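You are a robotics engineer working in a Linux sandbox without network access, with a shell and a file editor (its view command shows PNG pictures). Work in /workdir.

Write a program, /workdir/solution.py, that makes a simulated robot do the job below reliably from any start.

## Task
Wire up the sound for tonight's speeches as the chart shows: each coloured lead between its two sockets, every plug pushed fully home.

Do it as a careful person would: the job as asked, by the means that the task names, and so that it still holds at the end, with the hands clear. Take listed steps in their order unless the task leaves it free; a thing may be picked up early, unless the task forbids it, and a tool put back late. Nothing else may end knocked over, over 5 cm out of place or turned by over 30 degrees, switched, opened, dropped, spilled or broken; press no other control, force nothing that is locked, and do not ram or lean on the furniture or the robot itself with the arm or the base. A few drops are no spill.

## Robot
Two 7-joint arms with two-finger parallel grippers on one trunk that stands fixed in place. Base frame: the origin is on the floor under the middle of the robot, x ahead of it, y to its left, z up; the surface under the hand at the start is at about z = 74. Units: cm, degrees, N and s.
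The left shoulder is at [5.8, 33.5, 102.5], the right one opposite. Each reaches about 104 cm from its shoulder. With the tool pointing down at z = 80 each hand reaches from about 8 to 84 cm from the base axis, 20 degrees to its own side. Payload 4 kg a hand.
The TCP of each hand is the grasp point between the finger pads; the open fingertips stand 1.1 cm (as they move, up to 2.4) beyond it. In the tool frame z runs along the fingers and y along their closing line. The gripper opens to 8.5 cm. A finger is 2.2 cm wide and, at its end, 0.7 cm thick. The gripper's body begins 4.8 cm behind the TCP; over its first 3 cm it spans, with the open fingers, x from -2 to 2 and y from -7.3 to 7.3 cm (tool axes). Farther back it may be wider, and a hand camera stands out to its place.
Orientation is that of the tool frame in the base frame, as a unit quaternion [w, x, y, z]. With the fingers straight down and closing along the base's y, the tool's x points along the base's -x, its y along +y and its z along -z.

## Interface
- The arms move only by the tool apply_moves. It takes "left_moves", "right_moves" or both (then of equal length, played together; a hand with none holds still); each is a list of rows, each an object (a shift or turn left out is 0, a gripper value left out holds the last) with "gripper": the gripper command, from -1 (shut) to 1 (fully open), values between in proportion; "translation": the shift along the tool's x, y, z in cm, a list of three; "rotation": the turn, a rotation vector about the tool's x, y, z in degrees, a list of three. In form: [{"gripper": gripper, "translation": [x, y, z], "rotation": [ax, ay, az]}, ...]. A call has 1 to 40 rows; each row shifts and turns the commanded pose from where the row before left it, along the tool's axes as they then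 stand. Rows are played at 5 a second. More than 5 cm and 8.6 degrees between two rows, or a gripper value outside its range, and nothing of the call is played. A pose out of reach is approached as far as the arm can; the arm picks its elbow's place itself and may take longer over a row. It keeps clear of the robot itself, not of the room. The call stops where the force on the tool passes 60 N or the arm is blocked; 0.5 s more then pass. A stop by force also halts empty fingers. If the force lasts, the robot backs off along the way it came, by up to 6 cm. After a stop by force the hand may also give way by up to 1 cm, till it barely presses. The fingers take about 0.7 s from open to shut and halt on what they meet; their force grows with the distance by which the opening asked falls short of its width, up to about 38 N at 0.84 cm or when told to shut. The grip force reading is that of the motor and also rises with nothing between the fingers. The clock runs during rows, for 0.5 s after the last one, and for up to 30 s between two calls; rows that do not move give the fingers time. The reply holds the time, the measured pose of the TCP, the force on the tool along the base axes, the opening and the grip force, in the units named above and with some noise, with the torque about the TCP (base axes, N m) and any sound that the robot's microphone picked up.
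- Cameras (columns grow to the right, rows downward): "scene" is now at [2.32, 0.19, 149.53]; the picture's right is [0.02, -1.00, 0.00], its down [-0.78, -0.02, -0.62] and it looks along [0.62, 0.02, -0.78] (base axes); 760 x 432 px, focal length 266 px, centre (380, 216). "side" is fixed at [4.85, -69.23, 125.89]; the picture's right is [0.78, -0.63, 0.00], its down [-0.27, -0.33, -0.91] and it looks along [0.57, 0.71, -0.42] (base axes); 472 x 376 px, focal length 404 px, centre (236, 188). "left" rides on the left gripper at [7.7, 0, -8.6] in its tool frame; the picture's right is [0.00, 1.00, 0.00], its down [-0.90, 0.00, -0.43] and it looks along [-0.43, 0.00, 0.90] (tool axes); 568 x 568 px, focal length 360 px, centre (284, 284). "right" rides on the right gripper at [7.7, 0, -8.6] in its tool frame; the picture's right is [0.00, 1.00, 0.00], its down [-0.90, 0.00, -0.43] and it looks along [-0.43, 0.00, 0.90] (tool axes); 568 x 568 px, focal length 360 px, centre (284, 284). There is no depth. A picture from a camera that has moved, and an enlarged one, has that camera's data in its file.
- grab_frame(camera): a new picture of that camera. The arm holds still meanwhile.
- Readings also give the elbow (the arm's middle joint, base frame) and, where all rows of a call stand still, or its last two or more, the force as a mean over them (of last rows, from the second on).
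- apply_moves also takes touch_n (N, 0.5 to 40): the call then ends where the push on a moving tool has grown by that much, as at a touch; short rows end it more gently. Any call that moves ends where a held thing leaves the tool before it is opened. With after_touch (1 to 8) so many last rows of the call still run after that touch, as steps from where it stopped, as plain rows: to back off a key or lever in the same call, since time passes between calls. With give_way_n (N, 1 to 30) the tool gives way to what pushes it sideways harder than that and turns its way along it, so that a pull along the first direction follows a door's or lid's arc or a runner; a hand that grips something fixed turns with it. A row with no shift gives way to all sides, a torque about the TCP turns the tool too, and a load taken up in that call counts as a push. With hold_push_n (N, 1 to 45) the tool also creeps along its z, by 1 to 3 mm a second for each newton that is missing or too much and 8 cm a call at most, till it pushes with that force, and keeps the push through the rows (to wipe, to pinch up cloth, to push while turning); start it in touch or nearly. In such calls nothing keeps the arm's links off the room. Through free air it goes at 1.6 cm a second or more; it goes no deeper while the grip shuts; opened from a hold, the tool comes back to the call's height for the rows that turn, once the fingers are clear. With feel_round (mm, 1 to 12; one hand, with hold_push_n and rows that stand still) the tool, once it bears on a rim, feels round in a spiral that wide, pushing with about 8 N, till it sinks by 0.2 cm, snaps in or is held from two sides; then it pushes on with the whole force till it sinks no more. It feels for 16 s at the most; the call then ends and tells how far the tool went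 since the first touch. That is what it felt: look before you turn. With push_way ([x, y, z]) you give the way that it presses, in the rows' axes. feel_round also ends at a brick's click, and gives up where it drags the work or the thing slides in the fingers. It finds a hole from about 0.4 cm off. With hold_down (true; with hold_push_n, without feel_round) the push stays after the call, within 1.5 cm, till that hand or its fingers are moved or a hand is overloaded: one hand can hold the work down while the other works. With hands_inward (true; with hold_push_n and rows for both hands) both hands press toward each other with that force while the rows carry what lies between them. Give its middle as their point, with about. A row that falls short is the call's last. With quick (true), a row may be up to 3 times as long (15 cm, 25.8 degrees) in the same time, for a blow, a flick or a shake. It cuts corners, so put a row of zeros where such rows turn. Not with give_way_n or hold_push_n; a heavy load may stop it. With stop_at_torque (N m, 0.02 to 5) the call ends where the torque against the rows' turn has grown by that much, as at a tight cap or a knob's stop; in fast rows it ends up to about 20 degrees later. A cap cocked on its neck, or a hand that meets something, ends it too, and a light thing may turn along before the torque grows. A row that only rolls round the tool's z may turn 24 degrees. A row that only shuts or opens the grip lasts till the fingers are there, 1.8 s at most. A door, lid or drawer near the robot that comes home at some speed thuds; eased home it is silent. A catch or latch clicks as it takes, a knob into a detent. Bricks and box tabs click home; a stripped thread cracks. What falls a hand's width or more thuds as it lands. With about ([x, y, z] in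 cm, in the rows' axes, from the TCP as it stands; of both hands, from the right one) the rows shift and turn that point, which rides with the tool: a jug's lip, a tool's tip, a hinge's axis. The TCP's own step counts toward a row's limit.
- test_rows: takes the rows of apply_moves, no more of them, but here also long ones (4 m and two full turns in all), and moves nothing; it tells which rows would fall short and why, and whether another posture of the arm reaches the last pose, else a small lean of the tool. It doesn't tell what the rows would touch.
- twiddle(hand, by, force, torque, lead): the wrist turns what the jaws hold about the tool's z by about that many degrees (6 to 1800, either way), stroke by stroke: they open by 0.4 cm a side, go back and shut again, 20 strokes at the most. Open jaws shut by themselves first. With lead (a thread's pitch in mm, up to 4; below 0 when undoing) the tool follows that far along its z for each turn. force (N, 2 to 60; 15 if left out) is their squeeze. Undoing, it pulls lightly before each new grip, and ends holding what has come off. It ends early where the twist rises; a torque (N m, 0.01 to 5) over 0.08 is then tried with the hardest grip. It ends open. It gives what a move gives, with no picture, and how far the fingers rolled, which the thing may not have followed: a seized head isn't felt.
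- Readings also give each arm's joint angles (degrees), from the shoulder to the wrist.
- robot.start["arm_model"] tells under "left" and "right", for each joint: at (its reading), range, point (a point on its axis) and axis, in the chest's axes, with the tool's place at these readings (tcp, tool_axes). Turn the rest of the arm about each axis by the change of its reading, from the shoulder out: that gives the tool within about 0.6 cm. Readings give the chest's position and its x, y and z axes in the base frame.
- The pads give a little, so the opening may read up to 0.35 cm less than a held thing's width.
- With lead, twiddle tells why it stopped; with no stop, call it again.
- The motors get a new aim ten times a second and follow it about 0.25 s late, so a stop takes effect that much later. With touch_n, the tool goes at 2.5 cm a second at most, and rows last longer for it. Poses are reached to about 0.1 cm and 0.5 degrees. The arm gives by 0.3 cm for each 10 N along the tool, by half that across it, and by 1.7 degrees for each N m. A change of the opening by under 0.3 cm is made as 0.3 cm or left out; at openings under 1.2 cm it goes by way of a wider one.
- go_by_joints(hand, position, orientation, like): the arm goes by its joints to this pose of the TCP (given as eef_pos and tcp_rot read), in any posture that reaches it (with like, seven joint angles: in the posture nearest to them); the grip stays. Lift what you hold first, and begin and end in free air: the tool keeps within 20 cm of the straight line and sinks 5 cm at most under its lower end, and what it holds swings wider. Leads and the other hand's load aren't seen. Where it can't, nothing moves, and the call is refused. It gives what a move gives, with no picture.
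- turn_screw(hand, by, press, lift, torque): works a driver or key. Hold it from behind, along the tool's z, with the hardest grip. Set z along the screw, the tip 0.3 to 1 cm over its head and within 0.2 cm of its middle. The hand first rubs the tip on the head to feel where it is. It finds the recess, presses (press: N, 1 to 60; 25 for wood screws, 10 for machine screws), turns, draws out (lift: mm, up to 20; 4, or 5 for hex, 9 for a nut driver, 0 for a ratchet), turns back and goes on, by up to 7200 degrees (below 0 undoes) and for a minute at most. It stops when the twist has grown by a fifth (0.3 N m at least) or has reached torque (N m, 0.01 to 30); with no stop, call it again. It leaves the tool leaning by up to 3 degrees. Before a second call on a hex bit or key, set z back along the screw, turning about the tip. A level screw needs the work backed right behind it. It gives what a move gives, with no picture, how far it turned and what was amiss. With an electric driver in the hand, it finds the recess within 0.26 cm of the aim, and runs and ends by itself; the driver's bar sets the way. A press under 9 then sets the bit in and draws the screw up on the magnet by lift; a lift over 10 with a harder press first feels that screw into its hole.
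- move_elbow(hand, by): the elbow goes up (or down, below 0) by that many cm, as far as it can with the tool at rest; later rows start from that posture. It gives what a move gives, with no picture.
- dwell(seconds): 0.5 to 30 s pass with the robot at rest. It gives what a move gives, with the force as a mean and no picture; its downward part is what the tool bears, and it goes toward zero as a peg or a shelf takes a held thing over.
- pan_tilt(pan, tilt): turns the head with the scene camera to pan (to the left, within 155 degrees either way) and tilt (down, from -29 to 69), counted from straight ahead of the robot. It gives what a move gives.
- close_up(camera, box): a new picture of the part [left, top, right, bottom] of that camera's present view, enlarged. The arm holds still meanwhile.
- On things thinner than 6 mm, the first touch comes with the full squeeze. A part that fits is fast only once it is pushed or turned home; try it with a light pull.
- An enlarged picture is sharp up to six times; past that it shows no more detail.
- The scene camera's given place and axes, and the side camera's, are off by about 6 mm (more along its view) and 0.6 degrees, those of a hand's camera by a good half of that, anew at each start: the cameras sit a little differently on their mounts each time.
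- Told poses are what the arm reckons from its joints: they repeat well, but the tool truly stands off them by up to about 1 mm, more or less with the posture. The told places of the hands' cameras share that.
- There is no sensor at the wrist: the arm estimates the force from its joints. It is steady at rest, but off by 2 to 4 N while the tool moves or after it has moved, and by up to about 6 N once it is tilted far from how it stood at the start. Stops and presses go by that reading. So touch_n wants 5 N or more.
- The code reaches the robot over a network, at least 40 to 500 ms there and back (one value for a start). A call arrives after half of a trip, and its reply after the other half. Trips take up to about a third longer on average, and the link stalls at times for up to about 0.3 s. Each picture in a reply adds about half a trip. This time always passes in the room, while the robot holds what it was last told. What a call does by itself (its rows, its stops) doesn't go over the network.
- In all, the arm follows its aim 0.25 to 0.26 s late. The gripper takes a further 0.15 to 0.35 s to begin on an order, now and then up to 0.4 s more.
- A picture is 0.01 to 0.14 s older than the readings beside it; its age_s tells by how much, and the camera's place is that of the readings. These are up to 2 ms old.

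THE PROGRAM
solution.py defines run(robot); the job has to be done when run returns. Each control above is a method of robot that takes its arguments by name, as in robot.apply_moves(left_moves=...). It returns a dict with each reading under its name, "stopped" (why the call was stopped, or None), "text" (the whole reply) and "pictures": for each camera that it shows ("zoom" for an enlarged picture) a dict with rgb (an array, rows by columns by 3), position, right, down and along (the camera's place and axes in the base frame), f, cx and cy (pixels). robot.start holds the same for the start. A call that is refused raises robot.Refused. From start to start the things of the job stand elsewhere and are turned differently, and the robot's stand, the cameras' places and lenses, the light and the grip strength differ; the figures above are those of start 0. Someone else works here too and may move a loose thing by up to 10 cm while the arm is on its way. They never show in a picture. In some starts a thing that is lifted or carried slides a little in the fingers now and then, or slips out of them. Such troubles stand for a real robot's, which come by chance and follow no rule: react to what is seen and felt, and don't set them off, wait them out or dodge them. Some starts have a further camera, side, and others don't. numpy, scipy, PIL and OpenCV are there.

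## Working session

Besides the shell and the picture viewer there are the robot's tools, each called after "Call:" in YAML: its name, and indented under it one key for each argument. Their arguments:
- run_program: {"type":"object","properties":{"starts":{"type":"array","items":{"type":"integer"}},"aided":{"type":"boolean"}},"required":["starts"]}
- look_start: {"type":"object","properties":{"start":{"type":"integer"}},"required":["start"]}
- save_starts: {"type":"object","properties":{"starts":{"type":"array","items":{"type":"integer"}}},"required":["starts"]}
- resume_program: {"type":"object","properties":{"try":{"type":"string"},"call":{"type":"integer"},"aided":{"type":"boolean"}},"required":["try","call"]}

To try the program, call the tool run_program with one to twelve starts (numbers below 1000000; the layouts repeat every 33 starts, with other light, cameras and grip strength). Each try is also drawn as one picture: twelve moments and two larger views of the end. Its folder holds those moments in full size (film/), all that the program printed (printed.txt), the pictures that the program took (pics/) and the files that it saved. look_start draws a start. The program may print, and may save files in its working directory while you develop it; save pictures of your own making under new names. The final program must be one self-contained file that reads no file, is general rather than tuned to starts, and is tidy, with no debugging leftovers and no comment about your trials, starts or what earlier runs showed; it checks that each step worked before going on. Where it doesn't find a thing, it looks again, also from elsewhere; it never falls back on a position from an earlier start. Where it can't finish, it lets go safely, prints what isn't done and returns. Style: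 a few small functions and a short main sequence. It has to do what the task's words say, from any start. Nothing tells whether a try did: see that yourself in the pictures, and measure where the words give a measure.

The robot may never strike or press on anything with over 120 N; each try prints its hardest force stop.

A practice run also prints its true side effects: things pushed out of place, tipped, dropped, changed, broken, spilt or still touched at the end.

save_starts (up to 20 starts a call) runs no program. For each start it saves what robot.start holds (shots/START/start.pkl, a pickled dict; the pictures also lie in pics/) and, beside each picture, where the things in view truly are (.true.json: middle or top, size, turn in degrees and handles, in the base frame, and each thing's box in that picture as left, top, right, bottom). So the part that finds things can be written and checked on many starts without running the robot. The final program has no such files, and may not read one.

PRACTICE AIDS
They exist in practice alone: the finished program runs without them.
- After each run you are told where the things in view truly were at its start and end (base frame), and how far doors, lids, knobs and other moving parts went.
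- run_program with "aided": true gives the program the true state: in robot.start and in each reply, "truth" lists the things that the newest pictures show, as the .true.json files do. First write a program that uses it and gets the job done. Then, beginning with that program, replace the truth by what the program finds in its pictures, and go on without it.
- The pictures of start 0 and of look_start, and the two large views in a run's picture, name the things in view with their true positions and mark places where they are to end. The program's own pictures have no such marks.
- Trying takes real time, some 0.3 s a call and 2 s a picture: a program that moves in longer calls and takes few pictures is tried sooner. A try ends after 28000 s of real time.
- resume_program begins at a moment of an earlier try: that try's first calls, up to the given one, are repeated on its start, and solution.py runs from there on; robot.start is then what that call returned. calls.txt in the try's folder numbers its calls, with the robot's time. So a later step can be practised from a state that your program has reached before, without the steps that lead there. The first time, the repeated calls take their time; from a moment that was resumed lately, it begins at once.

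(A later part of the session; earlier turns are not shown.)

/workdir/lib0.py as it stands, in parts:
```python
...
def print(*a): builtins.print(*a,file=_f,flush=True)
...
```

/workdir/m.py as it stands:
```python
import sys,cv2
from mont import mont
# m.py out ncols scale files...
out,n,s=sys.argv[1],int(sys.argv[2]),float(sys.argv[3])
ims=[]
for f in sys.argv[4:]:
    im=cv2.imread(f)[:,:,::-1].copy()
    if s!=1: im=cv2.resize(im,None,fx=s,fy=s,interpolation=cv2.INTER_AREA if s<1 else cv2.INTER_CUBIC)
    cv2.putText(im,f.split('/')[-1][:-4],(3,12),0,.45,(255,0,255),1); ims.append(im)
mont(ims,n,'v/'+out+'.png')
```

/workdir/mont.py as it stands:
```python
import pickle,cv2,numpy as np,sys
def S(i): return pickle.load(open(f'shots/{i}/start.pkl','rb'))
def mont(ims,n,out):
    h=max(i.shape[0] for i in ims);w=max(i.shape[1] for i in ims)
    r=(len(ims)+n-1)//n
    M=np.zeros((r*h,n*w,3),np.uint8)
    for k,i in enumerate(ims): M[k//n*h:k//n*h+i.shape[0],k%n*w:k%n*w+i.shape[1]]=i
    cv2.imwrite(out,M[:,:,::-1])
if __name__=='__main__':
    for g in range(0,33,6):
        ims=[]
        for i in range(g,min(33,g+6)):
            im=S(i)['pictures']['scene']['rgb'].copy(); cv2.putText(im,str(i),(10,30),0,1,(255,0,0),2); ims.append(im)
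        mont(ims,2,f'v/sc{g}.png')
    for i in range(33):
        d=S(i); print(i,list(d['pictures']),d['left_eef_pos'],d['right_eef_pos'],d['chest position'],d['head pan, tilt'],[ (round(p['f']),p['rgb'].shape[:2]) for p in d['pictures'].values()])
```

```bash
cd /workdir; sed -n 800,1181p solution.py
```

```text
    if arm.read("finger_gap") < 1:
        raise Setback(f"the {plug.colour} plug slipped out of the fingers")
    arm.go(goal, rotation, touch_n=SNAG)


def press(arm, bench, point, at_rest, force):
    """Push on by small steps, giving way to side loads, till the plug has snapped and goes no deeper."""
    position, rotation = arm.pose()
    line = before = position + rotation @ point
    for _ in range(30):
        position, turned = arm.pose()
        at, load = position + turned @ point, arm.read("wrist_force") - at_rest
        push = -load @ bench.inward
        if push > force or arm.heard("snap") and push > 8 and (at - before) @ bench.inward < 0.06:
            break
        sideways = 0.4 * (line - at) + 0.025 * load
        step = sideways + bench.inward * (0.2 - sideways @ bench.inward)
        righted = (Rotation.from_matrix(rotation @ turned.T) ** 0.8).as_matrix() @ arm.aim[1]
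        before = at
        if arm.move(arm.aim[0] + (arm.aim[1] - righted) @ point + step, righted, step=0.5):
            break
    arm.move(*arm.pose(), step=0.5)


def insert(arm, bench, plug, socket):
    """Guide the pin into its socket, feeling for the hole if need be, and let go once the plug holds by itself."""
    mouth, pin, waiting = arm.sockets[socket], KINDS[plug.colour].pin, arm.aim

    def entered():
        tip = arm.place(pin_tip(plug)) - mouth
        return tip @ bench.inward > 0.15 * (1 + pin) and np.hypot(tip @ bench.along, tip[2]) < 0.12 + spiral / 10

    arm.sounds.clear()
    for spiral in (3, 5, 7):
        plug = inspect(arm, plug)
        position, rotation = level_pose(plug, mouth - bench.inward * 0.7, bench.yaw)
        stroke = bench.inward * (1 + 0.65 * pin)
        if bench.blocks(position + stroke + hand_outline(1.4) @ rotation.T, room=-0.3):
            raise Setback(f"the {plug.colour} plug has shifted too far in the fingers")
        arm.go(position - bench.inward * 1.5, rotation, touch_n=SNAG)
        arm.go(position, step=0.5)
        arm.settle(position, rotation, pin_tip(plug), 0.08)
        at_rest = arm.read("wrist_force")
        arm.shift(stroke, step=0.15, touch_n=9)
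        if not entered():
            arm.play([{}] * 3, feel_round=spiral, hold_push_n=10, push_way=(bench.inward @ rotation).tolist(),
                     about=pin_tip(plug).tolist())
            arm.aim = arm.pose()
        if entered():
            press(arm, bench, plug.front, at_rest, 22 if pin < 2 else 12)
            return arm.release()
        arm.shift(bench.inward * -2.5, step=0.5)
        arm.go(*waiting, touch_n=SNAG)
    raise Setback(f"the {plug.colour} pin did not find its socket")


def press_by_sleeve(arm, bench, socket, gap, force):
    """Push on the shoulder of a plug that stands gap from home; this grip cannot slide or cock it."""
    rotation, corner = attitude(bench.yaw, 30), np.array([-1.1, 0, FINGERTIP - 0.3])
    position = arm.sockets[socket] - bench.inward * (gap + BODY + 0.3) - rotation @ corner
    arm.go(position + Z * 2, rotation, step=2)
    arm.go(position, step=1, touch_n=SNAG)
    arm.settle(position, rotation, corner, 0.1)
    at_rest = arm.read("wrist_force")
    arm.sounds.clear()
    if arm.grip(0) > 0.5:
        press(arm, bench, corner, at_rest, force)
    arm.release()


def unplug(arm, bench, socket, gap):
    """Pull out a plug that has jammed gap from home."""
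    plug = Plug(bench.wiring[socket], arm.sockets[socket] - bench.inward * gap, bench.inward)
    point, rotation = grasp(plug, socket)
    arm.go(point - rotation[:, 2] * 1.3 - bench.inward * 0.3, rotation, step=1, touch_n=SNAG)
    close_on(arm, plug)
    arm.shift(bench.inward * -5, step=0.3, touch_n=40)


def make_fast(arm, bench, socket):
    """See to it that the plug in a socket is fully home; one that has not been heard to snap is pressed harder."""
    for force in (32, 42, None):
        gap = seat_gap(arm, bench, socket)
        if gap < HOME and (arm.heard("snap") or socket in bench.home or not force):
            bench.home.add(socket)
            return
        bench.home.discard(socket)
        if force:
            press_by_sleeve(arm, bench, socket, gap, force)
    if gap > 2 * HOME:
        unplug(arm, bench, socket, gap)
    raise Setback(f"the {bench.wiring[socket]} plug does not go fully home")


def withdraw(arm, bench):
    """Lay down whatever the hand holds, let go and leave the table."""
    if arm.gap == 0:
        if arm.read("finger_gap") > 0.1 and arm.pose()[0][2] > TABLE + 3.6:
            if np.linalg.norm(arm.read("wrist_force")[:2]) > 5:
                arm.give_way()
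            arm.shift(-bench.inward * max(0.0, 9 - bench.depth(arm.aim[0])), touch_n=8)
            arm.shift(Z * (TABLE + FINGERTIP - arm.aim[0][2]), step=0.4, touch_n=6)
        arm.release()
    if not arm.parked:
        arm.park()


# ---------------------------------------------------------------- loose ends

End = namedtuple("End", "plug seen socket")  # a loose end of a lead, whether its plug shows, and where it goes


def far_end(table, colour, start):
    """A stand-in for the plug at the visible end of a cord that is farthest from start."""
    cord = table.cord(colour, start)
    last = np.argsort(cord.distance)[-4:]
    return Plug(colour, cord.points[last[-1]], unit(-cord.way[last].sum(0)))


def loose_ends(table, bench, colour):
    """The ends of a lead that are not plugged in; the left one goes to the left socket."""
    empty = [socket for socket in bench.pair(colour) if socket not in bench.filled]
    anchors = [bench.sockets[socket] for socket in bench.pair(colour) if socket in bench.filled]
    ends = [(plug, True) for plug in table.plugs[colour] if plug.axis @ bench.inward < 0.7
            or all(np.linalg.norm(plug.front - anchor) > 5 for anchor in anchors)][:len(empty)]
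    while len(ends) < len(empty):
        known = [plug.front for plug, _ in ends] + anchors + [bench.origin]
        ends.append((far_end(table, colour, known[0]), False))
    ends.sort(key=lambda end: -end[0].front @ bench.along)
    return [End(*end, socket) for end, socket in zip(ends, empty)]


def overhang(bench, table, end):
    """How far an end has to be drawn in to clear the plugged-in leads that it meets outside its socket."""
    cord = table.cord(end.plug.colour, end.plug.front)
    outside = (cord.points - bench.sockets[end.socket]) @ bench.outward(end.socket) > 3
    met = np.zeros_like(outside)
    for socket in bench.filled - set(bench.pair(end.plug.colour)):
        met |= cdist(cord.points, table.cord(bench.wiring[socket], bench.sockets[socket]).points).min(1) < 1
    return max(cord.distance[outside & met] + KINDS[end.plug.colour].pin + 2, default=0)


def servers(arms, bench, socket):
    """The arms that can plug into a socket, the nearer one first."""
    mouth = bench.sockets[socket]
    return [arm for arm in nearest_first(arms, mouth)
            if socket in arm.sockets and arm.reaches(mouth + Z * 2, attitude(bench.yaw, 8))]


def nearest_first(arms, point):
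    return sorted(arms, key=lambda arm: np.linalg.norm(arm.shoulder - point))


def picker(arms, bench, plug, socket):
    """An arm that can take the plug to its socket, if there is one."""
    return next((arm for arm in servers(arms, bench, socket) if can_stand(arm, bench, *grasp(plug, socket), 2.6)), None)


def hampered(arms, bench, table, end):
    """Whether an end has to be moved before it can be picked up and carried to its socket."""
    (colour, front, axis), radius = end.plug, KINDS[end.plug.colour].radius
    covered = table.clutter(front, axis, patch(-BODY - SLEEVE, -0.4, 0, 0.1), colour) > 0.06
    hemmed_in = np.mean(table.tall[table.cells(front, axis, patch(-3, -0.8, radius + 0.3, radius + 0.9))] > 0) > 0.12
    return (not end.seen or covered or hemmed_in or bench.mishaps_at(front) > 0
            or picker(arms, bench, end.plug, end.socket) is None
            or overhang(bench, table, end) > KINDS[colour].pin + 3.5)


def dangling(bench, end):
    """Whether an end hangs over the table's edge."""
    return not end.seen and bench.margin(end.plug.front) < 4


# ---------------------------------------------------------------- freeing plugs that cannot be picked up

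STIFF = 8.5  # so much of a lead's end follows the fingers without bending


def trailing(plug, hold, length, shift, turn):
    """Where a plug ends up when its cord is held length behind it and moved; a long stretch swings and trails."""
    offset = plug.front - hold
    swung = turn @ offset - shift * np.clip((length - STIFF) / 4, 0, 1)
    return plug._replace(front=hold + shift + swung * min(1, length / np.linalg.norm(swung)),
                         axis=heading(yaw_of(plug.axis) + yaw_of(swung) - yaw_of(offset)))


def relocate(arm, arms, bench, table, end):
    """Move the lead in the hand so that its end comes to lie clear, where and how it can be picked up."""
    plug, cord = end.plug, table.cord(end.plug.colour, end.plug.front)
    hold = np.r_[arm.place(Z * FINGERTIP)[:2], plug.front[2]]
    nearest = np.linalg.norm(cord.points - hold, axis=1).argmin()
    way, length = cord.way[nearest], max(cord.distance[nearest], np.linalg.norm(plug.front - hold))
    yaw = yaw_of(plug.axis) * (end.seen and length < STIFF)
    turn = Rotation.from_euler("z", np.clip(np.clip(yaw, -105, 105) - yaw, -45, 45), degrees=True).as_matrix()
    rotation = turn @ arm.aim[1]
    other = cord.points[cord.distance.argmax()] - bench.inward * 3
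    tether = cord.distance.max() - length - 10
    draw = overhang(bench, table, end)
    following = np.maximum(0, 1 - abs(cord.distance - length) / 35)
    margins = bench.margin(cord.points)
    berth = np.minimum(margins, np.clip(margins - 3, 4, 11))  # a cord that nears the edge may push another over it

    def cost(shift):
        moved, goal = trailing(plug, hold, length, shift, turn), hold + shift
        shortfalls = (10 - bench.depth(moved.front), (14 if dangling(bench, end) else 5) - bench.margin(moved.front),
                      9 - bench.depth(goal), max(berth - bench.margin(cord.points + np.outer(following, shift))),
                      draw and draw - (plug.front - moved.front) @ plug.axis)
        return (70 * table.clutter(moved.front, moved.axis, patch(-4.5, 2.5, 0, 2.5, 0.3), plug.colour, metal=False)
                + 40 * crowding(table, moved, 1.3) + 3 * np.maximum(shortfalls, 0).sum()
                + 20 * (picker(arms, bench, moved, end.socket) is None) + 100 * (not arm.reaches(goal, rotation))
                + 0.5 * np.linalg.norm(shift) + 0.4 * (length > 4) * max(0, shift @ way)
                + 0.2 * np.linalg.norm(moved.front - bench.sockets[end.socket])
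                + (10 if bench.tethered(plug.colour) else 0.1) * max(0, np.linalg.norm(other - goal) - tether))

    shift = min((heading(angle) * far for angle in range(0, 360, 15) for far in (4, 6, 8, 11, 14, 18, 23)), key=cost)
    if dangling(bench, end):
        arm.go(arm.aim[0] + Z * 5, touch_n=SNAG)
    lifted = arm.aim[0] + Z * 2.5
    arm.go(lifted + way * min(0.0, shift @ way) / 2, touch_n=SNAG)
    arm.go(lifted + shift - bench.inward * max(0.0, 8 - bench.depth(lifted + shift)), rotation, touch_n=SNAG)


def pinch_place(arms, bench, table, end):
    """(drawback, arm, point, way) for the best place to pinch a cord: near its end and clear of other leads."""
    colour = end.plug.colour
    cord = table.cord(colour, end.plug.front)
    first = max(5, overhang(bench, table, end) - KINDS[colour].pin)
    last = cord.distance.max() - (18 if bench.tethered(colour) else 5)
    places = [(distance + 300 * table.clutter(point, way, patch(-1.4, 1.4, 0, 1.7), colour) + 20 * (distance < first)
               + 10 * bench.mishaps_at(point) + 10 * max(0, distance - last), point, way)
              for point, way, distance in zip(*cord) if distance > 5]
    for drawback, point, way in sorted(places, key=lambda place: place[0]):
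        for arm, facing in product(nearest_first(arms, point), sorted((way, -way), key=lambda v: -v @ bench.inward)):
            if can_stand(arm, bench, point, attitude(yaw_of(facing)), 2):
                return drawback, arm, point, facing
    return np.inf, None, None, None


def pinch(arm, bench, colour, point, way):
    """Take a cord between the fingertips."""
    cord = look_closer(arm, bench, point + way * 2, way, 0.25).cord(colour, point + way * 6)
    i = np.linalg.norm(cord.points - point, axis=1).argmin()
    if np.linalg.norm(cord.points[i] - point) > 1.5 or cord.way[i] @ way < 0.8:
        raise Setback(f"the {colour} cord is not where it was seen")
    set_down(arm, cord.points[i], attitude(yaw_of(cord.way[i])), 1.6, 0.3)
    if arm.grip(0) < 0.12:
        raise Setback(f"the fingers missed the {colour} cord")


def rake(arms, bench, table, end):
    """Hook the fingers behind an end that lies close to the units and pull it out; tell whether there was room."""
    cord = table.cord(end.plug.colour, end.plug.front)
    for point in sorted(cord.points[bench.depth(cord.points) < 7],
                        key=lambda point: np.linalg.norm(point - cord.points[abs(cord.distance - 4).argmin()])):
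        for yaw, tilt, lean, behind in ((0, 8, 0, 1.8), (0, 25, 0, 1.8), (90, 0, -38, 1.4), (-90, 0, 38, 1.4)):
            spot, rotation = point + bench.inward * behind, attitude(bench.yaw + yaw, tilt, lean)
            if bench.mishaps_at(spot) or table.clutter(spot, bench.inward, patch(0.6 - behind, 0.8, 0, 0.9), None):
                continue
            for arm in nearest_first(arms, point):
                if can_stand(arm, bench, spot, rotation, 0.1):
                    bench.mishaps.append(spot)  # if the lead is still here afterwards, another spot is to be tried
                    arm.go(standing(spot, rotation, 0.1) + Z * 8 - bench.inward * 8, rotation, gap=0.1)
                    set_down(arm, spot, rotation, 0.1, 0.6)
                    arm.shift(bench.inward * (bench.depth(point) - 8.5), touch_n=SNAG)
                    return True
    return False


def free(arms, bench, table, end):
    """Bring an end into the open by its cord."""
    colour = end.plug.colour
    drawback, arm, point, way = pinch_place(arms, bench, table, end)
    if drawback > 9 and bench.depth(end.plug.front) < 8 and rake(arms, bench, table, end):
        return
    if arm is None:
        raise Setback(f"the {colour} lead lies where the fingers cannot get at it")
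    with bench.trying(point):
        pinch(arm, bench, colour, point, way)
        relocate(arm, arms, bench, table, end)


# ---------------------------------------------------------------- the job

def survey(head, bench):
    """Map the table and note which sockets have their plugs."""
    image, grid, pics = bench.top_view(head)
    table = Map(bench, image, grid)
    bench.filled = {socket for socket in range(SOCKETS) if occupied(pics, bench, table, socket)}
    bench.home &= bench.filled
    return table


def choose(arms, bench, table, tries):
    """The loose ends of the lead to see to next, the one to start with first.

    Plugs that lie under the sockets or hang off the table are freed before any lead is wired.
    Then the leads with the shortest spans go first, so that none has to wind round another.
    """
    def detour(end):
        return ((end.plug.front - bench.sockets[end.socket]) @ bench.outward(end.socket) - 200 * dangling(bench, end)
                + 2 * overhang(bench, table, end) + 10 * hampered(arms, bench, table, end) + 2 * tries[end.socket])

    def rank(ends):
        first, spent = ends[0], tries[ends[0].socket]
        span = np.ptp(bench.sockets[bench.pair(first.plug.colour)] @ bench.along)
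        delay = 20 * crowding(table, first.plug, 1.3) + 10 * max(0, spent - 5)
        if hampered(arms, bench, table, first):
            urgent = dangling(bench, first) or bench.depth(first.plug.front) < 7
            return span + delay + 15 * max(1, spent - 1) - 70 * urgent - 30 * (len(ends) == 1)
        return span + delay - 100 * (len(ends) == 1)

    leads = []
    for colour in KINDS:
        with suppress(Setback):
            leads.append(sorted(loose_ends(table, bench, colour), key=detour))
    if not any(leads):
        raise Setback("no loose lead is in sight")
    return min(filter(None, leads), key=rank)


def see_to(arms, bench, table, ends, attempt):
    """Plug in the first of a lead's loose ends, or make it ready for that; every fourth attempt takes it as it lies."""
    end, careful = ends[0], attempt % 4
    arm = picker(arms, bench, end.plug, end.socket) if end.seen else None
    if arm is None or careful and hampered(arms, bench, table, end):
        return free(arms, bench, table, end)
    with bench.trying(end.plug.front):
        plug, deep = pick(arm, bench, end.plug, end.socket)
    if careful and not deep:
        return relocate(arm, arms, bench, table, end)
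    draw = sum(max(overhang(bench, table, other), 12 * (bench.depth(other.plug.front) < 7)) for other in ends[1:])
    carry(arm, bench, plug, end.socket, draw)
    insert(arm, bench, plug, end.socket)
    return make_fast(arm, bench, end.socket)


def check_all(arms, bench):
    """Go over all the plugs once more."""
    for arm in arms:
        for socket in range(SOCKETS):
            if arm in servers(arms, bench, socket)[:1]:
                make_fast(arm, bench, socket)
        withdraw(arm, bench)


def wire_up(robot, head, arms, bench):
    """Survey the table and take one step at a time till all the plugs are home."""
    tries = Counter()
    while max(tries.values(), default=0) < 12:
        try:
            tries["look"] += 1
            for arm in arms:
                withdraw(arm, bench)
            if tries["look"] > 1:
                robot.pan_tilt(pan=5 * (-1) ** tries["look"], tilt=44 + tries["look"])
            table = survey(head, bench)
            if len(bench.filled) == SOCKETS:
                tries["check"] += 3
                return check_all(arms, bench)
            ends = choose(arms, bench, table, tries)
            tries["look"] = 0
            tries[ends[0].socket] += 1
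            see_to(arms, bench, table, ends, tries[ends[0].socket])
        except (Setback, robot.Refused) as setback:
            print(f"Setback: {setback}.")
    for arm in arms:
        with suppress(Setback):
            withdraw(arm, bench)
    unwired = sorted({colour for socket, colour in enumerate(bench.wiring) if socket not in bench.filled})
    raise Setback(f"these leads are not wired: {', '.join(unwired)}" if unwired else "not every plug is fully home")


def run(robot):
    head, arms = Camera(robot, "scene"), [Arm(robot, name) for name in SIDE]
    try:
        for arm in arms:
            arm.park()
        bench = get_bearings(robot, head, arms)
        wire_up(robot, head, arms, bench)
        print("All five leads are wired as the chart shows, every plug fully home.")
    except (Setback, robot.Refused) as setback:
        print(f"Not done: {setback}.")
```

```bash
cd /workdir; python3 -c "
import random
random.seed(9917)
print([random.randrange(3000,30000)*33+k for k in (0,1,4,6,7,9,19,20,21,29,32,14)])"; cp solution.py final_v1.py; md5sum solution.py; grep -nE "open\(|imread|np\.load|pickle|imwrite|truth" solution.py
```

```text
[345213, 99265, 974824, 765540, 903778, 174051, 232405, 252107, 733974, 798398, 908225, 512174]
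34755518e1d68fc002bbfc1e244d8abc  solution.py
```

Call:
run_program:
  starts: [345213,99265,974824,765540,903778,174051,232405,252107,733974,798398,908225,512174]
  aided: false

```text
start 345213: the program ran to its end; ended at 1386 s after 879 calls; force stops 0; side effects: none; picture: runs/025_start345213/film.png
truly, at the start (base frame, cm): white lead middle [56.3, 14.9, 74.4]; white plug middle [51.0, 33.5, 74.6], turned -161.0 degrees; white plug middle [61.4, -3.6, 74.6], turned 16.0 degrees; yellow lead middle [56.3, -8.4, 74.5]; yellow plug middle [60.9, 11.2, 74.7], turned 166.0 degrees; yellow plug middle [57.4, -28.1, 74.7], turned 15.0 degrees; red lead middle [50.5, 2.2, 74.3]; red plug middle [50.7, 25.5, 74.7], turned 5.0 degrees; red plug middle [48.6, -21.0, 74.7], turned 176.0 degrees; green lead middle [54.2, 12.5, 74.2]; green plug middle [50.9, 42.5, 74.6], turned 12.0 degrees; green plug middle [61.8, -16.4, 74.6], turned -160.0 degrees; blue lead middle [45.7, -7.1, 74.3]; blue plug middle [46.4, 20.4, 74.6], turned 178.0 degrees; blue plug middle [44.8, -34.5, 74.6], turned -1.0 degrees
truly, at the end (base frame, cm): white lead middle [53.1, 33.9, 75.7]; white plug middle [63.0, 40.5, 77.2], turned 90.0 degrees; white plug middle [63.0, 30.0, 77.1], turned 90.0 degrees; yellow lead middle [52.9, 18.6, 75.7]; yellow plug middle [64.0, 23.0, 77.2], turned 90.0 degrees; yellow plug middle [64.0, 12.5, 77.2], turned 90.0 degrees; red lead middle [52.0, -7.9, 75.4]; red plug middle [64.0, 0.5, 77.2], turned -88.0 degrees; red plug middle [64.0, -18.0, 77.2], turned 92.0 degrees; green lead middle [49.7, -11.7, 75.3]; green plug middle [63.2, 6.5, 77.2], turned -90.0 degrees; green plug middle [63.2, -29.8, 77.2], turned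 -90.0 degrees; blue lead middle [50.6, -21.0, 75.3]; blue plug middle [63.2, -5.5, 77.2], turned -88.0 degrees; blue plug middle [63.2, -36.2, 77.2], turned 94.0 degrees
Looking again: the sockets could not be measured.
Looking again: the row of sockets is not in sight.
Looking again: the sockets could not be measured.
Setback: the right arm was held up.
Setback: the left arm was held up.
Setback: something lies under the fingers.
Setback: something lies under the fingers.
All five leads are wired as the chart shows, every plug fully home.

start 99265: the program ran to its end; ended at 1046 s after 650 calls; force stops 0; side effects: none; picture: runs/025_start99265/film.png
truly, at the start (base frame, cm): white lead middle [60.1, 2.1, 74.3]; white plug middle [56.3, 20.4, 74.6], turned -159.0 degrees; white plug middle [56.9, -16.4, 74.6], turned -18.0 degrees; yellow lead middle [53.0, -23.8, 74.3]; yellow plug middle [53.4, -3.5, 74.7], turned 179.0 degrees; yellow plug middle [53.2, -44.1, 74.7], turned 0.0 degrees; red lead middle [61.5, -15.3, 74.4]; red plug middle [53.4, 5.2, 74.7], turned 38.0 degrees; red plug middle [59.1, -37.7, 74.7], turned 166.0 degrees; green lead middle [49.9, -1.6, 74.2]; green plug middle [49.3, 28.9, 74.6], turned 2.0 degrees; green plug middle [50.8, -32.1, 74.6], turned -179.0 degrees; blue lead middle [39.7, -5.0, 74.3]; blue plug middle [39.1, 22.5, 74.6], turned -180.0 degrees; blue plug middle [40.0, -32.5, 74.6], turned 2.0 degrees
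truly, at the end (base frame, cm): white lead middle [52.9, 19.9, 75.6]; white plug middle [63.0, 25.5, 77.2], turned 86.0 degrees; white plug middle [63.0, 15.0, 77.2], turned 83.0 degrees; yellow lead middle [53.2, 1.0, 75.5]; yellow plug middle [64.0, 8.0, 77.2], turned 89.0 degrees; yellow plug middle [64.0, -2.5, 77.2], turned -91.0 degrees; red lead middle [51.8, -23.2, 75.7]; red plug middle [64.0, -14.5, 77.2], turned 90.0 degrees; red plug middle [64.0, -33.0, 77.2], turned 90.0 degrees; green lead middle [49.8, -26.8, 75.1]; green plug middle [63.2, -8.5, 77.2], turned 88.0 degrees; green plug middle [63.2, -44.8, 77.2], turned 115.0 degrees; blue lead middle [40.8, 10.4, 74.3]; blue plug middle [37.8, 37.4, 74.6], turned 17.0 degrees; blue plug middle [40.1, -17.0, 74.6], turned 179.0 degrees
Setback: the blue plug is not where it was seen.
Setback: the blue plug is not where it was seen.
Setback: the blue plug is not where it was seen.
Setback: the blue plug is not where it was seen.
Setback: the blue plug is not where it was seen.
Setback: the blue lead is not in sight.
Setback: the blue lead is not in sight.
Setback: the blue plug is not where it was seen.
Not done: these leads are not wired: blue.

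start 974824: the program ran to its end; ended at 988 s after 663 calls; force stops 0; side effects: none; picture: runs/025_start974824/film.png
truly, at the start (base frame, cm): white lead middle [59.7, 5.6, 74.4]; white plug middle [57.0, 24.7, 74.6], turned -172.0 degrees; white plug middle [62.6, -13.5, 74.6], turned 7.0 degrees; yellow lead middle [57.1, -13.3, 74.5]; yellow plug middle [50.6, 5.6, 74.7], turned 29.0 degrees; yellow plug middle [59.0, -33.4, 74.7], turned -179.0 degrees; red lead middle [57.2, 10.6, 74.3]; red plug middle [59.3, 33.8, 74.7], turned 177.0 degrees; red plug middle [55.4, -12.7, 74.7], turned -4.0 degrees; green lead middle [53.8, -9.5, 74.4]; green plug middle [52.3, 20.9, 74.6], turned 0.0 degrees; green plug middle [53.8, -40.0, 74.6], turned 177.0 degrees; blue lead middle [50.5, -5.0, 74.3]; blue plug middle [45.7, 22.0, 74.6], turned -171.0 degrees; blue plug middle [56.6, -31.8, 74.6], turned 16.0 degrees
truly, at the end (base frame, cm): white lead middle [57.8, 30.5, 75.6]; white plug middle [68.0, 35.5, 77.2], turned -88.0 degrees; white plug middle [68.0, 25.0, 77.2], turned -91.0 degrees; yellow lead middle [58.0, 11.7, 75.6]; yellow plug middle [69.0, 18.0, 77.2], turned -90.0 degrees; yellow plug middle [69.0, 7.5, 77.2], turned -90.0 degrees; red lead middle [57.0, -12.1, 75.5]; red plug middle [69.0, -4.5, 77.2], turned 89.0 degrees; red plug middle [69.0, -23.0, 77.2], turned 95.0 degrees; green lead middle [55.5, -18.9, 75.1]; green plug middle [68.2, 1.5, 77.2], turned 86.0 degrees; green plug middle [68.2, -34.8, 77.2], turned 92.0 degrees; blue lead middle [56.1, -23.8, 75.4]; blue plug middle [68.2, -10.5, 77.2], turned -87.0 degrees; blue plug middle [68.2, -41.2, 77.2], turned 106.0 degrees
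Setback: something lies under the fingers.
All five leads are wired as the chart shows, every plug fully home.

start 765540: the program ran to its end; ended at 1129 s after 626 calls; force stops 0; side effects: none; picture: runs/025_start765540/film.png
truly, at the start (base frame, cm): white lead middle [53.7, 18.2, 74.3]; white plug middle [51.6, 37.4, 74.6], turned -175.0 degrees; white plug middle [55.5, -1.0, 74.6], turned 5.0 degrees; yellow lead middle [50.3, -3.0, 74.3]; yellow plug middle [46.6, 16.7, 74.7], turned 180.0 degrees; yellow plug middle [54.7, -22.7, 74.7], turned 4.0 degrees; red lead middle [47.3, 9.7, 74.4]; red plug middle [47.1, 33.0, 74.7], turned 1.0 degrees; red plug middle [47.0, -13.6, 74.7], turned -178.0 degrees; green lead middle [54.3, -5.4, 74.5]; green plug middle [58.8, 24.6, 74.6], turned -2.0 degrees; green plug middle [53.5, -35.5, 74.6], turned -176.0 degrees; blue lead middle [38.6, 2.9, 74.3]; blue plug middle [43.8, 29.9, 74.6], turned 168.0 degrees; blue plug middle [33.0, -24.1, 74.6], turned -11.0 degrees
truly, at the end (base frame, cm): white lead middle [47.8, 29.8, 75.6]; white plug middle [58.0, 35.5, 77.2], turned 86.0 degrees; white plug middle [58.0, 25.0, 77.2], turned 90.0 degrees; yellow lead middle [48.8, 10.1, 75.5]; yellow plug middle [59.0, 18.0, 77.2], turned 77.0 degrees; yellow plug middle [59.0, 7.5, 77.2], turned -90.0 degrees; red lead middle [46.8, -13.5, 75.9]; red plug middle [59.0, -4.5, 77.2], turned -91.0 degrees; red plug middle [59.0, -23.0, 77.2], turned -90.0 degrees; green lead middle [45.4, -18.8, 75.2]; green plug middle [58.2, 1.5, 77.2], turned -88.0 degrees; green plug middle [58.2, -34.8, 77.2], turned -91.0 degrees; blue lead middle [45.8, -24.5, 75.4]; blue plug middle [58.2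, -10.5, 77.2], turned -86.0 degrees; blue plug middle [58.2, -41.2, 77.2], turned 94.0 degrees
All five leads are wired as the chart shows, every plug fully home.

start 903778: the program ran to its end; ended at 907 s after 552 calls; force stops 0; side effects: none; picture: runs/025_start903778/film.png
truly, at the start (base frame, cm): white lead middle [52.3, 15.8, 74.3]; white plug middle [49.2, 34.8, 74.6], turned -172.0 degrees; white plug middle [55.2, -3.3, 74.6], turned 10.0 degrees; yellow lead middle [48.8, -6.8, 74.3]; yellow plug middle [47.7, 13.5, 74.7], turned -176.0 degrees; yellow plug middle [50.6, -27.0, 74.7], turned 5.0 degrees; red lead middle [58.9, 7.6, 74.3]; red plug middle [61.1, 30.7, 74.7], turned 174.0 degrees; red plug middle [56.5, -15.6, 74.7], turned -5.0 degrees; green lead middle [43.6, -1.5, 74.2]; green plug middle [44.4, 29.0, 74.6], turned -1.0 degrees; green plug middle [43.1, -32.0, 74.6], turned 178.0 degrees; blue lead middle [40.8, 12.6, 74.3]; blue plug middle [42.8, 40.0, 74.6], turned 175.0 degrees; blue plug middle [38.5, -14.8, 74.6], turned -4.0 degrees
truly, at the end (base frame, cm): white lead middle [52.8, 35.3, 75.6]; white plug middle [63.0, 40.5, 77.2], turned 88.0 degrees; white plug middle [63.0, 30.0, 77.2], turned -97.0 degrees; yellow lead middle [52.8, 17.9, 75.6]; yellow plug middle [64.0, 23.0, 77.2], turned 89.0 degrees; yellow plug middle [64.0, 12.5, 77.2], turned -97.0 degrees; red lead middle [51.9, -9.2, 75.4]; red plug middle [64.0, 0.5, 77.2], turned -90.0 degrees; red plug middle [64.0, -18.0, 77.2], turned 91.0 degrees; green lead middle [49.7, -11.9, 75.3]; green plug middle [63.2, 6.5, 77.2], turned -91.0 degrees; green plug middle [63.2, -29.8, 77.2], turned -92.0 degrees; blue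 lead middle [50.7, -21.0, 75.3]; blue plug middle [63.2, -5.5, 77.2], turned -80.0 degrees; blue plug middle [63.2, -36.2, 77.2], turned 93.0 degrees
All five leads are wired as the chart shows, every plug fully home.

start 174051: the program ran to its end; ended at 1172 s after 642 calls; force stops 0; side effects: none; picture: runs/025_start174051/film.png
truly, at the start (base frame, cm): white lead middle [60.1, 9.2, 74.3]; white plug middle [56.8, 28.2, 74.6], turned -171.0 degrees; white plug middle [63.1, -9.9, 74.6], turned 10.0 degrees; yellow lead middle [60.2, -16.2, 74.3]; yellow plug middle [57.4, 3.9, 74.7], turned -172.0 degrees; yellow plug middle [63.6, -36.2, 74.7], turned 9.0 degrees; red lead middle [63.3, -1.6, 74.3]; red plug middle [61.2, 21.6, 74.7], turned -176.0 degrees; red plug middle [65.1, -24.8, 74.7], turned 5.0 degrees; green lead middle [53.1, 6.2, 74.2]; green plug middle [55.8, 36.5, 74.6], turned -4.0 degrees; green plug middle [50.8, -24.2, 74.6], turned 175.0 degrees; blue lead middle [44.2, 13.4, 74.3]; blue plug middle [42.9, 40.9, 74.6], turned -178.0 degrees; blue plug middle [45.1, -14.1, 74.6], turned 3.0 degrees
truly, at the end (base frame, cm): white lead middle [57.9, 34.7, 75.4]; white plug middle [67.8, 40.5, 77.2], turned -89.0 degrees; white plug middle [68.0, 29.9, 77.2], turned -87.0 degrees; yellow lead middle [57.8, 18.1, 75.6]; yellow plug middle [69.0, 23.0, 77.2], turned -89.0 degrees; yellow plug middle [69.0, 12.5, 77.2], turned -91.0 degrees; red lead middle [57.0, -9.4, 75.4]; red plug middle [69.0, 0.5, 77.2], turned -89.0 degrees; red plug middle [69.0, -18.0, 77.2], turned -147.0 degrees; green lead middle [55.3, -13.7, 75.3]; green plug middle [68.2, 6.5, 77.2], turned 90.0 degrees; green plug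 middle [68.2, -29.8, 77.2], turned 92.0 degrees; blue lead middle [56.1, -19.0, 75.3]; blue plug middle [68.2, -5.5, 77.2], turned -80.0 degrees; blue plug middle [68.2, -36.2, 77.2], turned 92.0 degrees
All five leads are wired as the chart shows, every plug fully home.

start 232405: the program ran to its end; ended at 1119 s after 675 calls; force stops 0; side effects: none; picture: runs/025_start232405/film.png
truly, at the start (base frame, cm): white lead middle [63.4, 9.8, 74.3]; white plug middle [64.4, 29.0, 74.6], turned 171.0 degrees; white plug middle [63.9, -9.4, 74.6], turned -2.0 degrees; yellow lead middle [62.4, -7.1, 74.4]; yellow plug middle [67.0, 12.6, 74.7], turned 169.0 degrees; yellow plug middle [58.7, -27.0, 74.7], turned -8.0 degrees; red lead middle [60.7, 6.7, 74.5]; red plug middle [59.3, 29.8, 74.7], turned -177.0 degrees; red plug middle [66.9, -15.2, 74.8], turned 14.0 degrees; green lead middle [48.2, -12.6, 74.2]; green plug middle [47.9, 17.9, 74.6], turned 1.0 degrees; green plug middle [48.8, -43.1, 74.6], turned -180.0 degrees; blue lead middle [55.4, -10.3, 74.3]; blue plug middle [58.0, 17.0, 74.6], turned -4.0 degrees; blue plug middle [51.9, -37.6, 74.6], turned 173.0 degrees
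truly, at the end (base frame, cm): white lead middle [58.5, 31.3, 75.4]; white plug middle [68.0, 35.5, 77.2], turned 88.0 degrees; white plug middle [68.0, 25.0, 77.2], turned 89.0 degrees; yellow lead middle [58.2, 11.0, 75.5]; yellow plug middle [69.0, 18.0, 77.2], turned 90.0 degrees; yellow plug middle [69.0, 7.5, 77.2], turned 91.0 degrees; red lead middle [57.1, -12.4, 75.5]; red plug middle [69.0, -4.5, 77.2], turned 89.0 degrees; red plug middle [69.0, -23.0, 77.2], turned 91.0 degrees; green lead middle [54.7, -16.9, 75.2]; green plug middle [68.2, 1.5, 77.2], turned -89.0 degrees; green plug middle [68.2, -34.8, 77.2], turned -92.0 degrees; blue lead middle [56.2, -27.2, 75.2]; blue plug middle [68.2, -10.5, 77.2], turned -89.0 degrees; blue plug middle [68.2, -41.2, 77.2], turned 93.0 degrees
Setback: something lies under the fingers.
Setback: something lies under the fingers.
All five leads are wired as the chart shows, every plug fully home.

start 252107: the program ran to its end; ended at 1057 s after 643 calls; force stops 0; side effects: none; picture: runs/025_start252107/film.png
truly, at the start (base frame, cm): white lead middle [55.9, 0.1, 74.3]; white plug middle [54.6, 19.3, 74.6], turned -179.0 degrees; white plug middle [57.0, -19.1, 74.6], turned 4.0 degrees; yellow lead middle [53.7, -17.9, 74.3]; yellow plug middle [55.0, 2.4, 74.7], turned 177.0 degrees; yellow plug middle [52.9, -38.2, 74.7], turned -2.0 degrees; red lead middle [46.8, -3.5, 74.3]; red plug middle [49.6, 19.7, 74.7], turned 172.0 degrees; red plug middle [43.7, -26.6, 74.7], turned -7.0 degrees; green lead middle [50.6, -19.3, 74.6]; green plug middle [56.7, 10.5, 74.8], turned -22.0 degrees; green plug middle [45.3, -49.3, 74.6], turned 171.0 degrees; blue lead middle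 [36.2, -14.9, 74.3]; blue plug middle [34.9, 12.5, 74.6], turned -178.0 degrees; blue plug middle [37.3, -42.4, 74.6], turned 3.0 degrees
truly, at the end (base frame, cm): white lead middle [47.9, 20.0, 75.7]; white plug middle [58.0, 25.5, 77.2], turned 90.0 degrees; white plug middle [58.0, 15.0, 77.2], turned 90.0 degrees; yellow lead middle [47.8, 2.2, 75.6]; yellow plug middle [59.0, 8.0, 77.2], turned -90.0 degrees; yellow plug middle [59.0, -2.5, 77.2], turned -90.0 degrees; red lead middle [46.9, -23.4, 75.5]; red plug middle [59.0, -14.5, 77.2], turned -90.0 degrees; red plug middle [59.0, -33.0, 77.2], turned -90.0 degrees; green lead middle [45.6, -29.3, 75.4]; green plug middle [58.2, -8.5, 77.2], turned 125.0 degrees; green plug middle [58.2, -44.8, 77.2], turned -78.0 degrees; blue lead middle [45.8, -34.8, 75.4]; blue plug middle [58.2, -20.5, 77.2], turned 85.0 degrees; blue plug middle [58.2, -51.2, 77.2], turned 93.0 degrees
All five leads are wired as the chart shows, every plug fully home.

start 733974: the program ran to its end; ended at 1092 s after 624 calls; force stops 0; side effects: none; picture: runs/025_start733974/film.png
truly, at the start (base frame, cm): white lead middle [41.4, 15.3, 74.5]; white plug middle [46.7, 32.6, 74.6], turned -4.0 degrees; white plug middle [27.5, 6.9, 73.1], turned 158.0 degrees; yellow lead middle [47.4, -6.3, 74.5]; yellow plug middle [37.5, 9.8, 75.3], turned -61.0 degrees; yellow plug middle [43.2, -23.3, 75.1], turned 74.0 degrees; red lead middle [47.8, 7.2, 74.5]; red plug middle [50.1, 29.8, 74.7], turned -6.0 degrees; red plug middle [36.3, -11.3, 74.7], turned 127.0 degrees; green lead middle [45.3, -8.4, 74.2]; green plug middle [41.7, 21.9, 74.6], turned 7.0 degrees; green plug middle [49.1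, -38.7, 74.6], turned -174.0 degrees; blue lead middle [39.4, 0.8, 74.3]; blue plug middle [35.9, 28.0, 74.6], turned -173.0 degrees; blue plug middle [42.7, -26.5, 74.6], turned 9.0 degrees
truly, at the end (base frame, cm): white lead middle [47.8, 40.2, 75.8]; white plug middle [57.9, 45.5, 77.2], turned 90.0 degrees; white plug middle [58.0, 35.0, 77.2], turned 90.0 degrees; yellow lead middle [48.6, 20.3, 76.0]; yellow plug middle [59.0, 28.0, 77.2], turned -90.0 degrees; yellow plug middle [59.0, 17.5, 77.2], turned -90.0 degrees; red lead middle [46.9, -2.6, 75.5]; red plug middle [59.0, 5.5, 77.2], turned 90.0 degrees; red plug middle [59.0, -13.0, 77.2], turned 90.0 degrees; green lead middle [44.8, -6.1, 75.4]; green plug middle [58.2, 11.5, 77.2], turned -92.0 degrees; green plug middle [58.2, -24.8, 77.2], turned 100.0 degrees; blue lead middle [45.7, -16.3, 75.4]; blue plug middle [58.2, -0.5, 77.2], turned 85.0 degrees; blue plug middle [58.2, -31.2, 77.2], turned 92.0 degrees
All five leads are wired as the chart shows, every plug fully home.

start 798398: the program ran to its end; ended at 1209 s after 725 calls; force stops 0; side effects: none; picture: runs/025_start798398/film.png
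truly, at the start (base frame, cm): white lead middle [58.0, 15.0, 74.5]; white plug middle [53.3, 33.4, 74.6], turned -177.0 degrees; white plug middle [61.1, -3.8, 74.6], turned 0.0 degrees; yellow lead middle [62.7, -8.9, 74.3]; yellow plug middle [65.2, 11.2, 74.7], turned 173.0 degrees; yellow plug middle [60.6, -29.1, 74.7], turned -6.0 degrees; red lead middle [59.0, 12.3, 74.5]; red plug middle [59.0, 35.6, 74.7], turned -175.0 degrees; red plug middle [56.2, -10.8, 74.7], turned -15.0 degrees; green lead middle [55.9, -2.3, 74.3]; green plug middle [67.3, 25.7, 74.6], turned 151.0 degrees; green plug middle [48.6, -31.8, 74.6], turned -13.0 degrees; blue lead middle [58.3, 14.3, 74.3]; blue plug middle [63.5, 40.9, 74.6], turned -11.0 degrees; blue plug middle [45.5, -9.0, 74.6], turned 138.0 degrees
truly, at the end (base frame, cm): white lead middle [58.1, 36.5, 75.6]; white plug middle [68.0, 40.5, 77.2], turned 88.0 degrees; white plug middle [68.0, 30.0, 77.2], turned 91.0 degrees; yellow lead middle [58.7, 18.7, 75.9]; yellow plug middle [69.0, 23.0, 77.2], turned 111.0 degrees; yellow plug middle [69.0, 12.5, 77.2], turned 90.0 degrees; red lead middle [56.9, -8.5, 75.4]; red plug middle [69.0, 0.5, 77.2], turned 89.0 degrees; red plug middle [69.0, -18.0, 77.2], turned 92.0 degrees; green lead middle [55.0, -10.4, 75.1]; green plug middle [68.2, 6.5, 77.2], turned -89.0 degrees; green plug middle [68.2, -29.8, 77.2], turned -91.0 degrees; blue lead middle [56.3, -22.8, 75.4]; blue plug middle [68.2, -5.5, 77.2], turned -90.0 degrees; blue plug middle [68.2, -36.2, 77.2], turned -92.0 degrees
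Setback: something lies under the fingers.
Setback: something lies under the fingers.
Setback: something lies under the fingers.
All five leads are wired as the chart shows, every plug fully home.

start 908225: the program ran to its end; ended at 1097 s after 656 calls; force stops 0; side effects: none; picture: runs/025_start908225/film.png
truly, at the start (base frame, cm): white lead middle [60.1, 23.0, 74.3]; white plug middle [61.4, 42.2, 74.6], turned 175.0 degrees; white plug middle [58.5, 3.8, 74.6], turned -4.0 degrees; yellow lead middle [50.1, -5.8, 74.3]; yellow plug middle [52.2, 14.4, 74.7], turned 174.0 degrees; yellow plug middle [48.5, -26.1, 74.7], turned -5.0 degrees; red lead middle [50.2, 18.5, 74.3]; red plug middle [53.0, 41.7, 74.7], turned 172.0 degrees; red plug middle [47.2, -4.6, 74.7], turned -7.0 degrees; green lead middle [53.7, -13.5, 74.2]; green plug middle [55.9, 16.9, 74.6], turned -3.0 degrees; green plug middle [51.7, -43.9, 74.6], turned 176.0 degrees; blue lead middle [44.7, 11.6, 74.3]; blue plug middle [48.9, 38.8, 74.6], turned 170.0 degrees; blue plug middle [40.3, -15.5, 74.6], turned -8.0 degrees
truly, at the end (base frame, cm): white lead middle [52.7, 35.3, 75.9]; white plug middle [63.0, 40.5, 77.2], turned -90.0 degrees; white plug middle [63.0, 30.0, 77.2], turned -90.0 degrees; yellow lead middle [53.0, 16.9, 75.6]; yellow plug middle [64.0, 23.0, 77.2], turned 89.0 degrees; yellow plug middle [64.0, 12.5, 77.2], turned -91.0 degrees; red lead middle [51.9, -8.7, 75.4]; red plug middle [64.0, 0.5, 77.2], turned 89.0 degrees; red plug middle [64.0, -18.0, 77.2], turned 97.0 degrees; green lead middle [49.8, -11.0, 75.1]; green plug middle [63.1, 6.5, 77.2], turned 88.0 degrees; green plug middle [63.2, -29.8, 77.2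], turned -90.0 degrees; blue lead middle [50.6, -21.2, 75.4]; blue plug middle [63.2, -5.5, 77.2], turned -90.0 degrees; blue plug middle [63.2, -36.2, 77.2], turned -90.0 degrees
Setback: something lies under the fingers.
All five leads are wired as the chart shows, every plug fully home.

start 512174: the program ran to its end; ended at 1007 s after 616 calls; force stops 0; side effects: none; picture: runs/025_start512174/film.png
truly, at the start (base frame, cm): white lead middle [61.0, 22.2, 74.3]; white plug middle [60.0, 41.4, 74.6], turned -178.0 degrees; white plug middle [61.7, 2.9, 74.6], turned 3.0 degrees; yellow lead middle [57.6, -1.1, 74.3]; yellow plug middle [55.3, 19.1, 74.7], turned -173.0 degrees; yellow plug middle [60.5, -21.1, 74.7], turned 8.0 degrees; red lead middle [56.6, 16.8, 74.3]; red plug middle [53.2, 39.8, 74.7], turned -172.0 degrees; red plug middle [59.7, -6.3, 74.7], turned 9.0 degrees; green lead middle [43.3, -0.9, 74.2]; green plug middle [46.2, 29.4, 74.6], turned -5.0 degrees; green plug middle [40.6, -31.3, 74.6], turned 174.0 degrees; blue lead middle [43.3, 20.4, 74.3]; blue plug middle [46.2, 47.8, 74.6], turned 173.0 degrees; blue plug middle [40.0, -6.9, 74.6], turned -6.0 degrees
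truly, at the end (base frame, cm): white lead middle [53.4, 41.6, 75.7]; white plug middle [63.0, 45.5, 77.2], turned 90.0 degrees; white plug middle [63.0, 35.0, 77.1], turned 89.0 degrees; yellow lead middle [52.9, 22.3, 75.6]; yellow plug middle [64.0, 28.0, 77.2], turned -84.0 degrees; yellow plug middle [64.0, 17.5, 77.2], turned -90.0 degrees; red lead middle [51.8, -4.0, 75.5]; red plug middle [64.0, 5.5, 77.2], turned -90.0 degrees; red plug middle [64.0, -13.0, 77.2], turned -90.0 degrees; green lead middle [49.7, -6.9, 75.3]; green plug middle [63.2, 11.5, 77.2], turned -90.0 degrees; green plug middle [63.2, -24.8, 77.2], turned -91.0 degrees; blue lead middle [50.7, -16.0, 75.4]; blue plug middle [63.2, -0.5, 77.2], turned -89.0 degrees; blue plug middle [63.2, -31.2, 77.2], turned 96.0 degrees
Setback: something lies under the fingers.
All five leads are wired as the chart shows, every plug fully home.
```

```bash
cd /workdir; ls runs/025_start99265; ls runs/025_start99265/pics | grep png | wc -l; ls runs/025_start99265/pics | grep png | tail -40 | tr '\n' ' '; tail -n 100 runs/025_start99265/calls.txt | cut -c1-110 | head -60; ls
```

```text
calls.txt
film
film.png
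pics
printed.txt
solution.py
159
579_scene.png 580_zoom.png 581_zoom.png 584_right.png 587_scene.png 588_zoom.png 589_zoom.png 592_right.png 595_scene.png 596_zoom.png 597_zoom.png 600_right.png 615_scene.png 616_zoom.png 617_zoom.png 620_right.png 623_scene.png 624_zoom.png 625_zoom.png 628_right.png 643_scene.png 644_zoom.png 645_zoom.png 648_right.png 651_scene.png 652_zoom.png 653_zoom.png 656_right.png 660_scene.png 661_zoom.png 662_zoom.png 665_right.png 669_scene.png 670_zoom.png 671_zoom.png 674_right.png 689_scene.png 690_zoom.png 691_zoom.png 694_right.png 551 864.1 s close_up
552 868.5 s apply_moves
553 869.8 s dwell
554 870.0 s grab_frame
555 871.6 s apply_moves
556 873.9 s apply_moves
557 874.8 s apply_moves
558 877.7 s apply_moves
559 878.6 s apply_moves
560 879.8 s apply_moves
561 881.9 s apply_moves
562 883.4 s apply_moves
563 884.2 s apply_moves
564 886.6 s apply_moves
565 887.9 s apply_moves
566 894.8 s apply_moves
567 897.6 s apply_moves
568 899.6 s go_by_joints
569 899.8 s grab_frame
570 900.1 s close_up
571 900.3 s close_up
572 904.5 s apply_moves
573 905.9 s dwell
574 906.0 s grab_frame
575 909.3 s apply_moves
576 912.2 s apply_moves
577 912.3 s grab_frame
578 912.5 s close_up
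579 912.8 s close_up
580 917.2 s apply_moves
581 918.6 s dwell
582 918.7 s grab_frame
583 920.4 s apply_moves
584 922.7 s apply_moves
585 923.6 s apply_moves
586 926.2 s apply_moves
587 927.1 s apply_moves
588 928.3 s apply_moves
589 930.5 s apply_moves
590 932.1 s apply_moves
591 932.9 s apply_moves
592 935.3 s apply_moves
593 936.6 s apply_moves
594 943.4 s apply_moves
595 947.0 s apply_moves
596 949.7 s go_by_joints
597 949.9 s grab_frame
598 950.1 s close_up
599 950.3 s close_up
600 954.6 s apply_moves
601 955.9 s dwell
602 956.1 s grab_frame
603 959.4 s apply_moves
604 962.2 s apply_moves
605 962.4 s grab_frame
606 962.6 s close_up
607 962.8 s close_up
608 967.3 s apply_moves
609 968.7 s dwell
610 968.8 s grab_frame
__pycache__
b.sh
br.sh
dv.py
ed.py
exp1.py
exp2.py
exp3.py
f.sh
final.py
final_v1.py
g.py
held.pkl
kin.py
l.sh
lib0.py
m.py
mont.py
p.py
pics
q.sh
rect.py
runs
s.sh
shots
solution.py
src
src_v1
st.py
st2.py
st3.py
st4.py
st5.py
start0
t1.py
t10.py
t11.py
t12.py
t13.py
t14.py
t15.py
t16.py
t17.py
t2.py
t3.py
t4.py
t5.py
t6.py
t7.py
t8.py
t9.py
tab.pkl
v
vis0.py
```

View /workdir/runs/025_start99265/film.png

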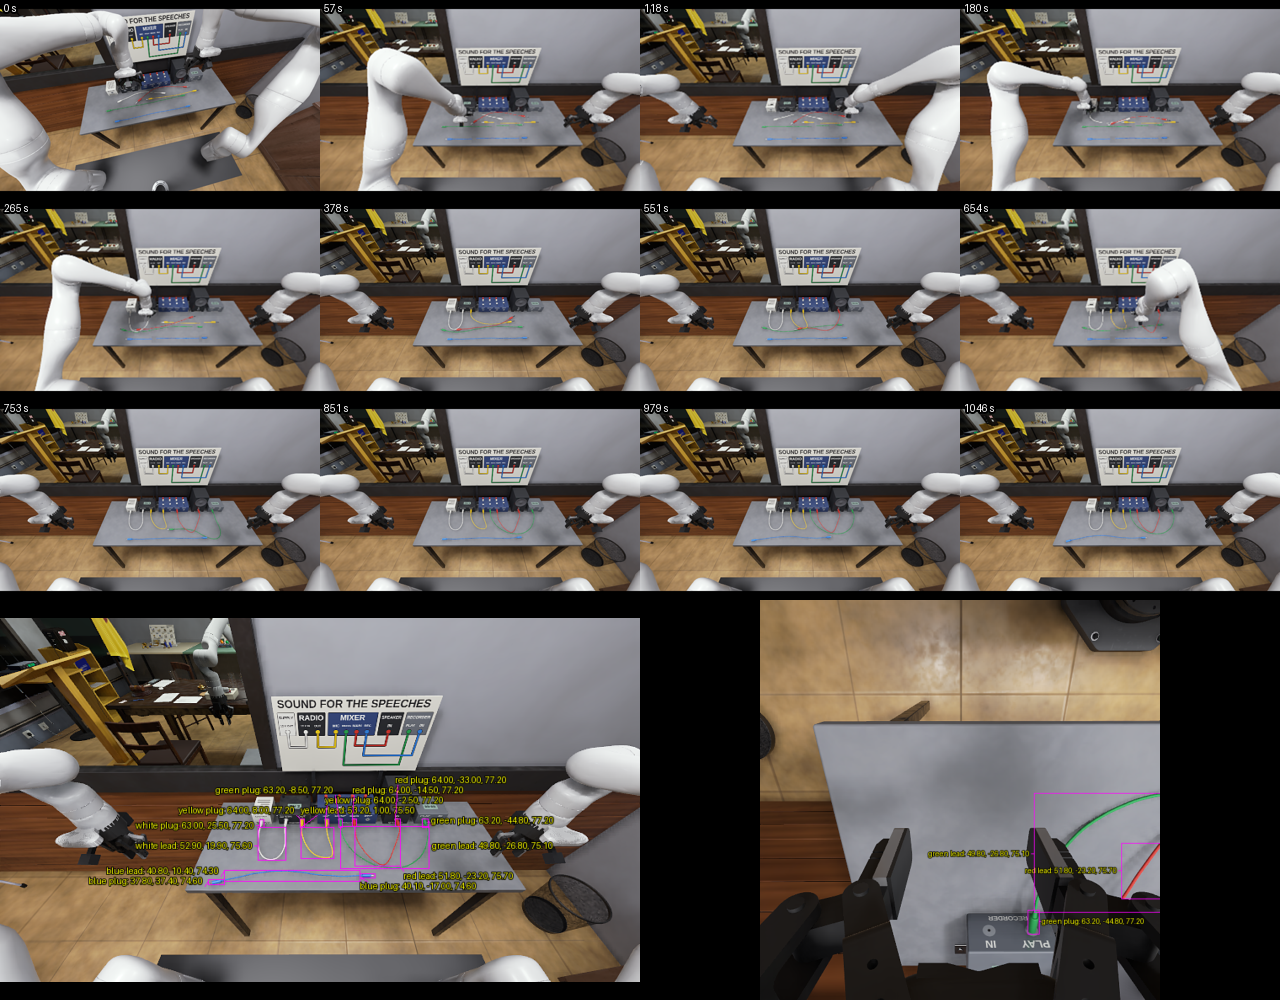

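```bash
cd /workdir; P=runs/025_start99265/pics; ls $P | grep right.png | tail -14 | tr '\n' ' '; python3 m.py a 3 0.75 $(ls $P/*_right.png | tail -12 | head -6)
```

```text
529_right.png 540_right.png 557_right.png 566_right.png 584_right.png 592_right.png 600_right.png 620_right.png 628_right.png 648_right.png 656_right.png 665_right.png 674_right.png 694_right.png 
```

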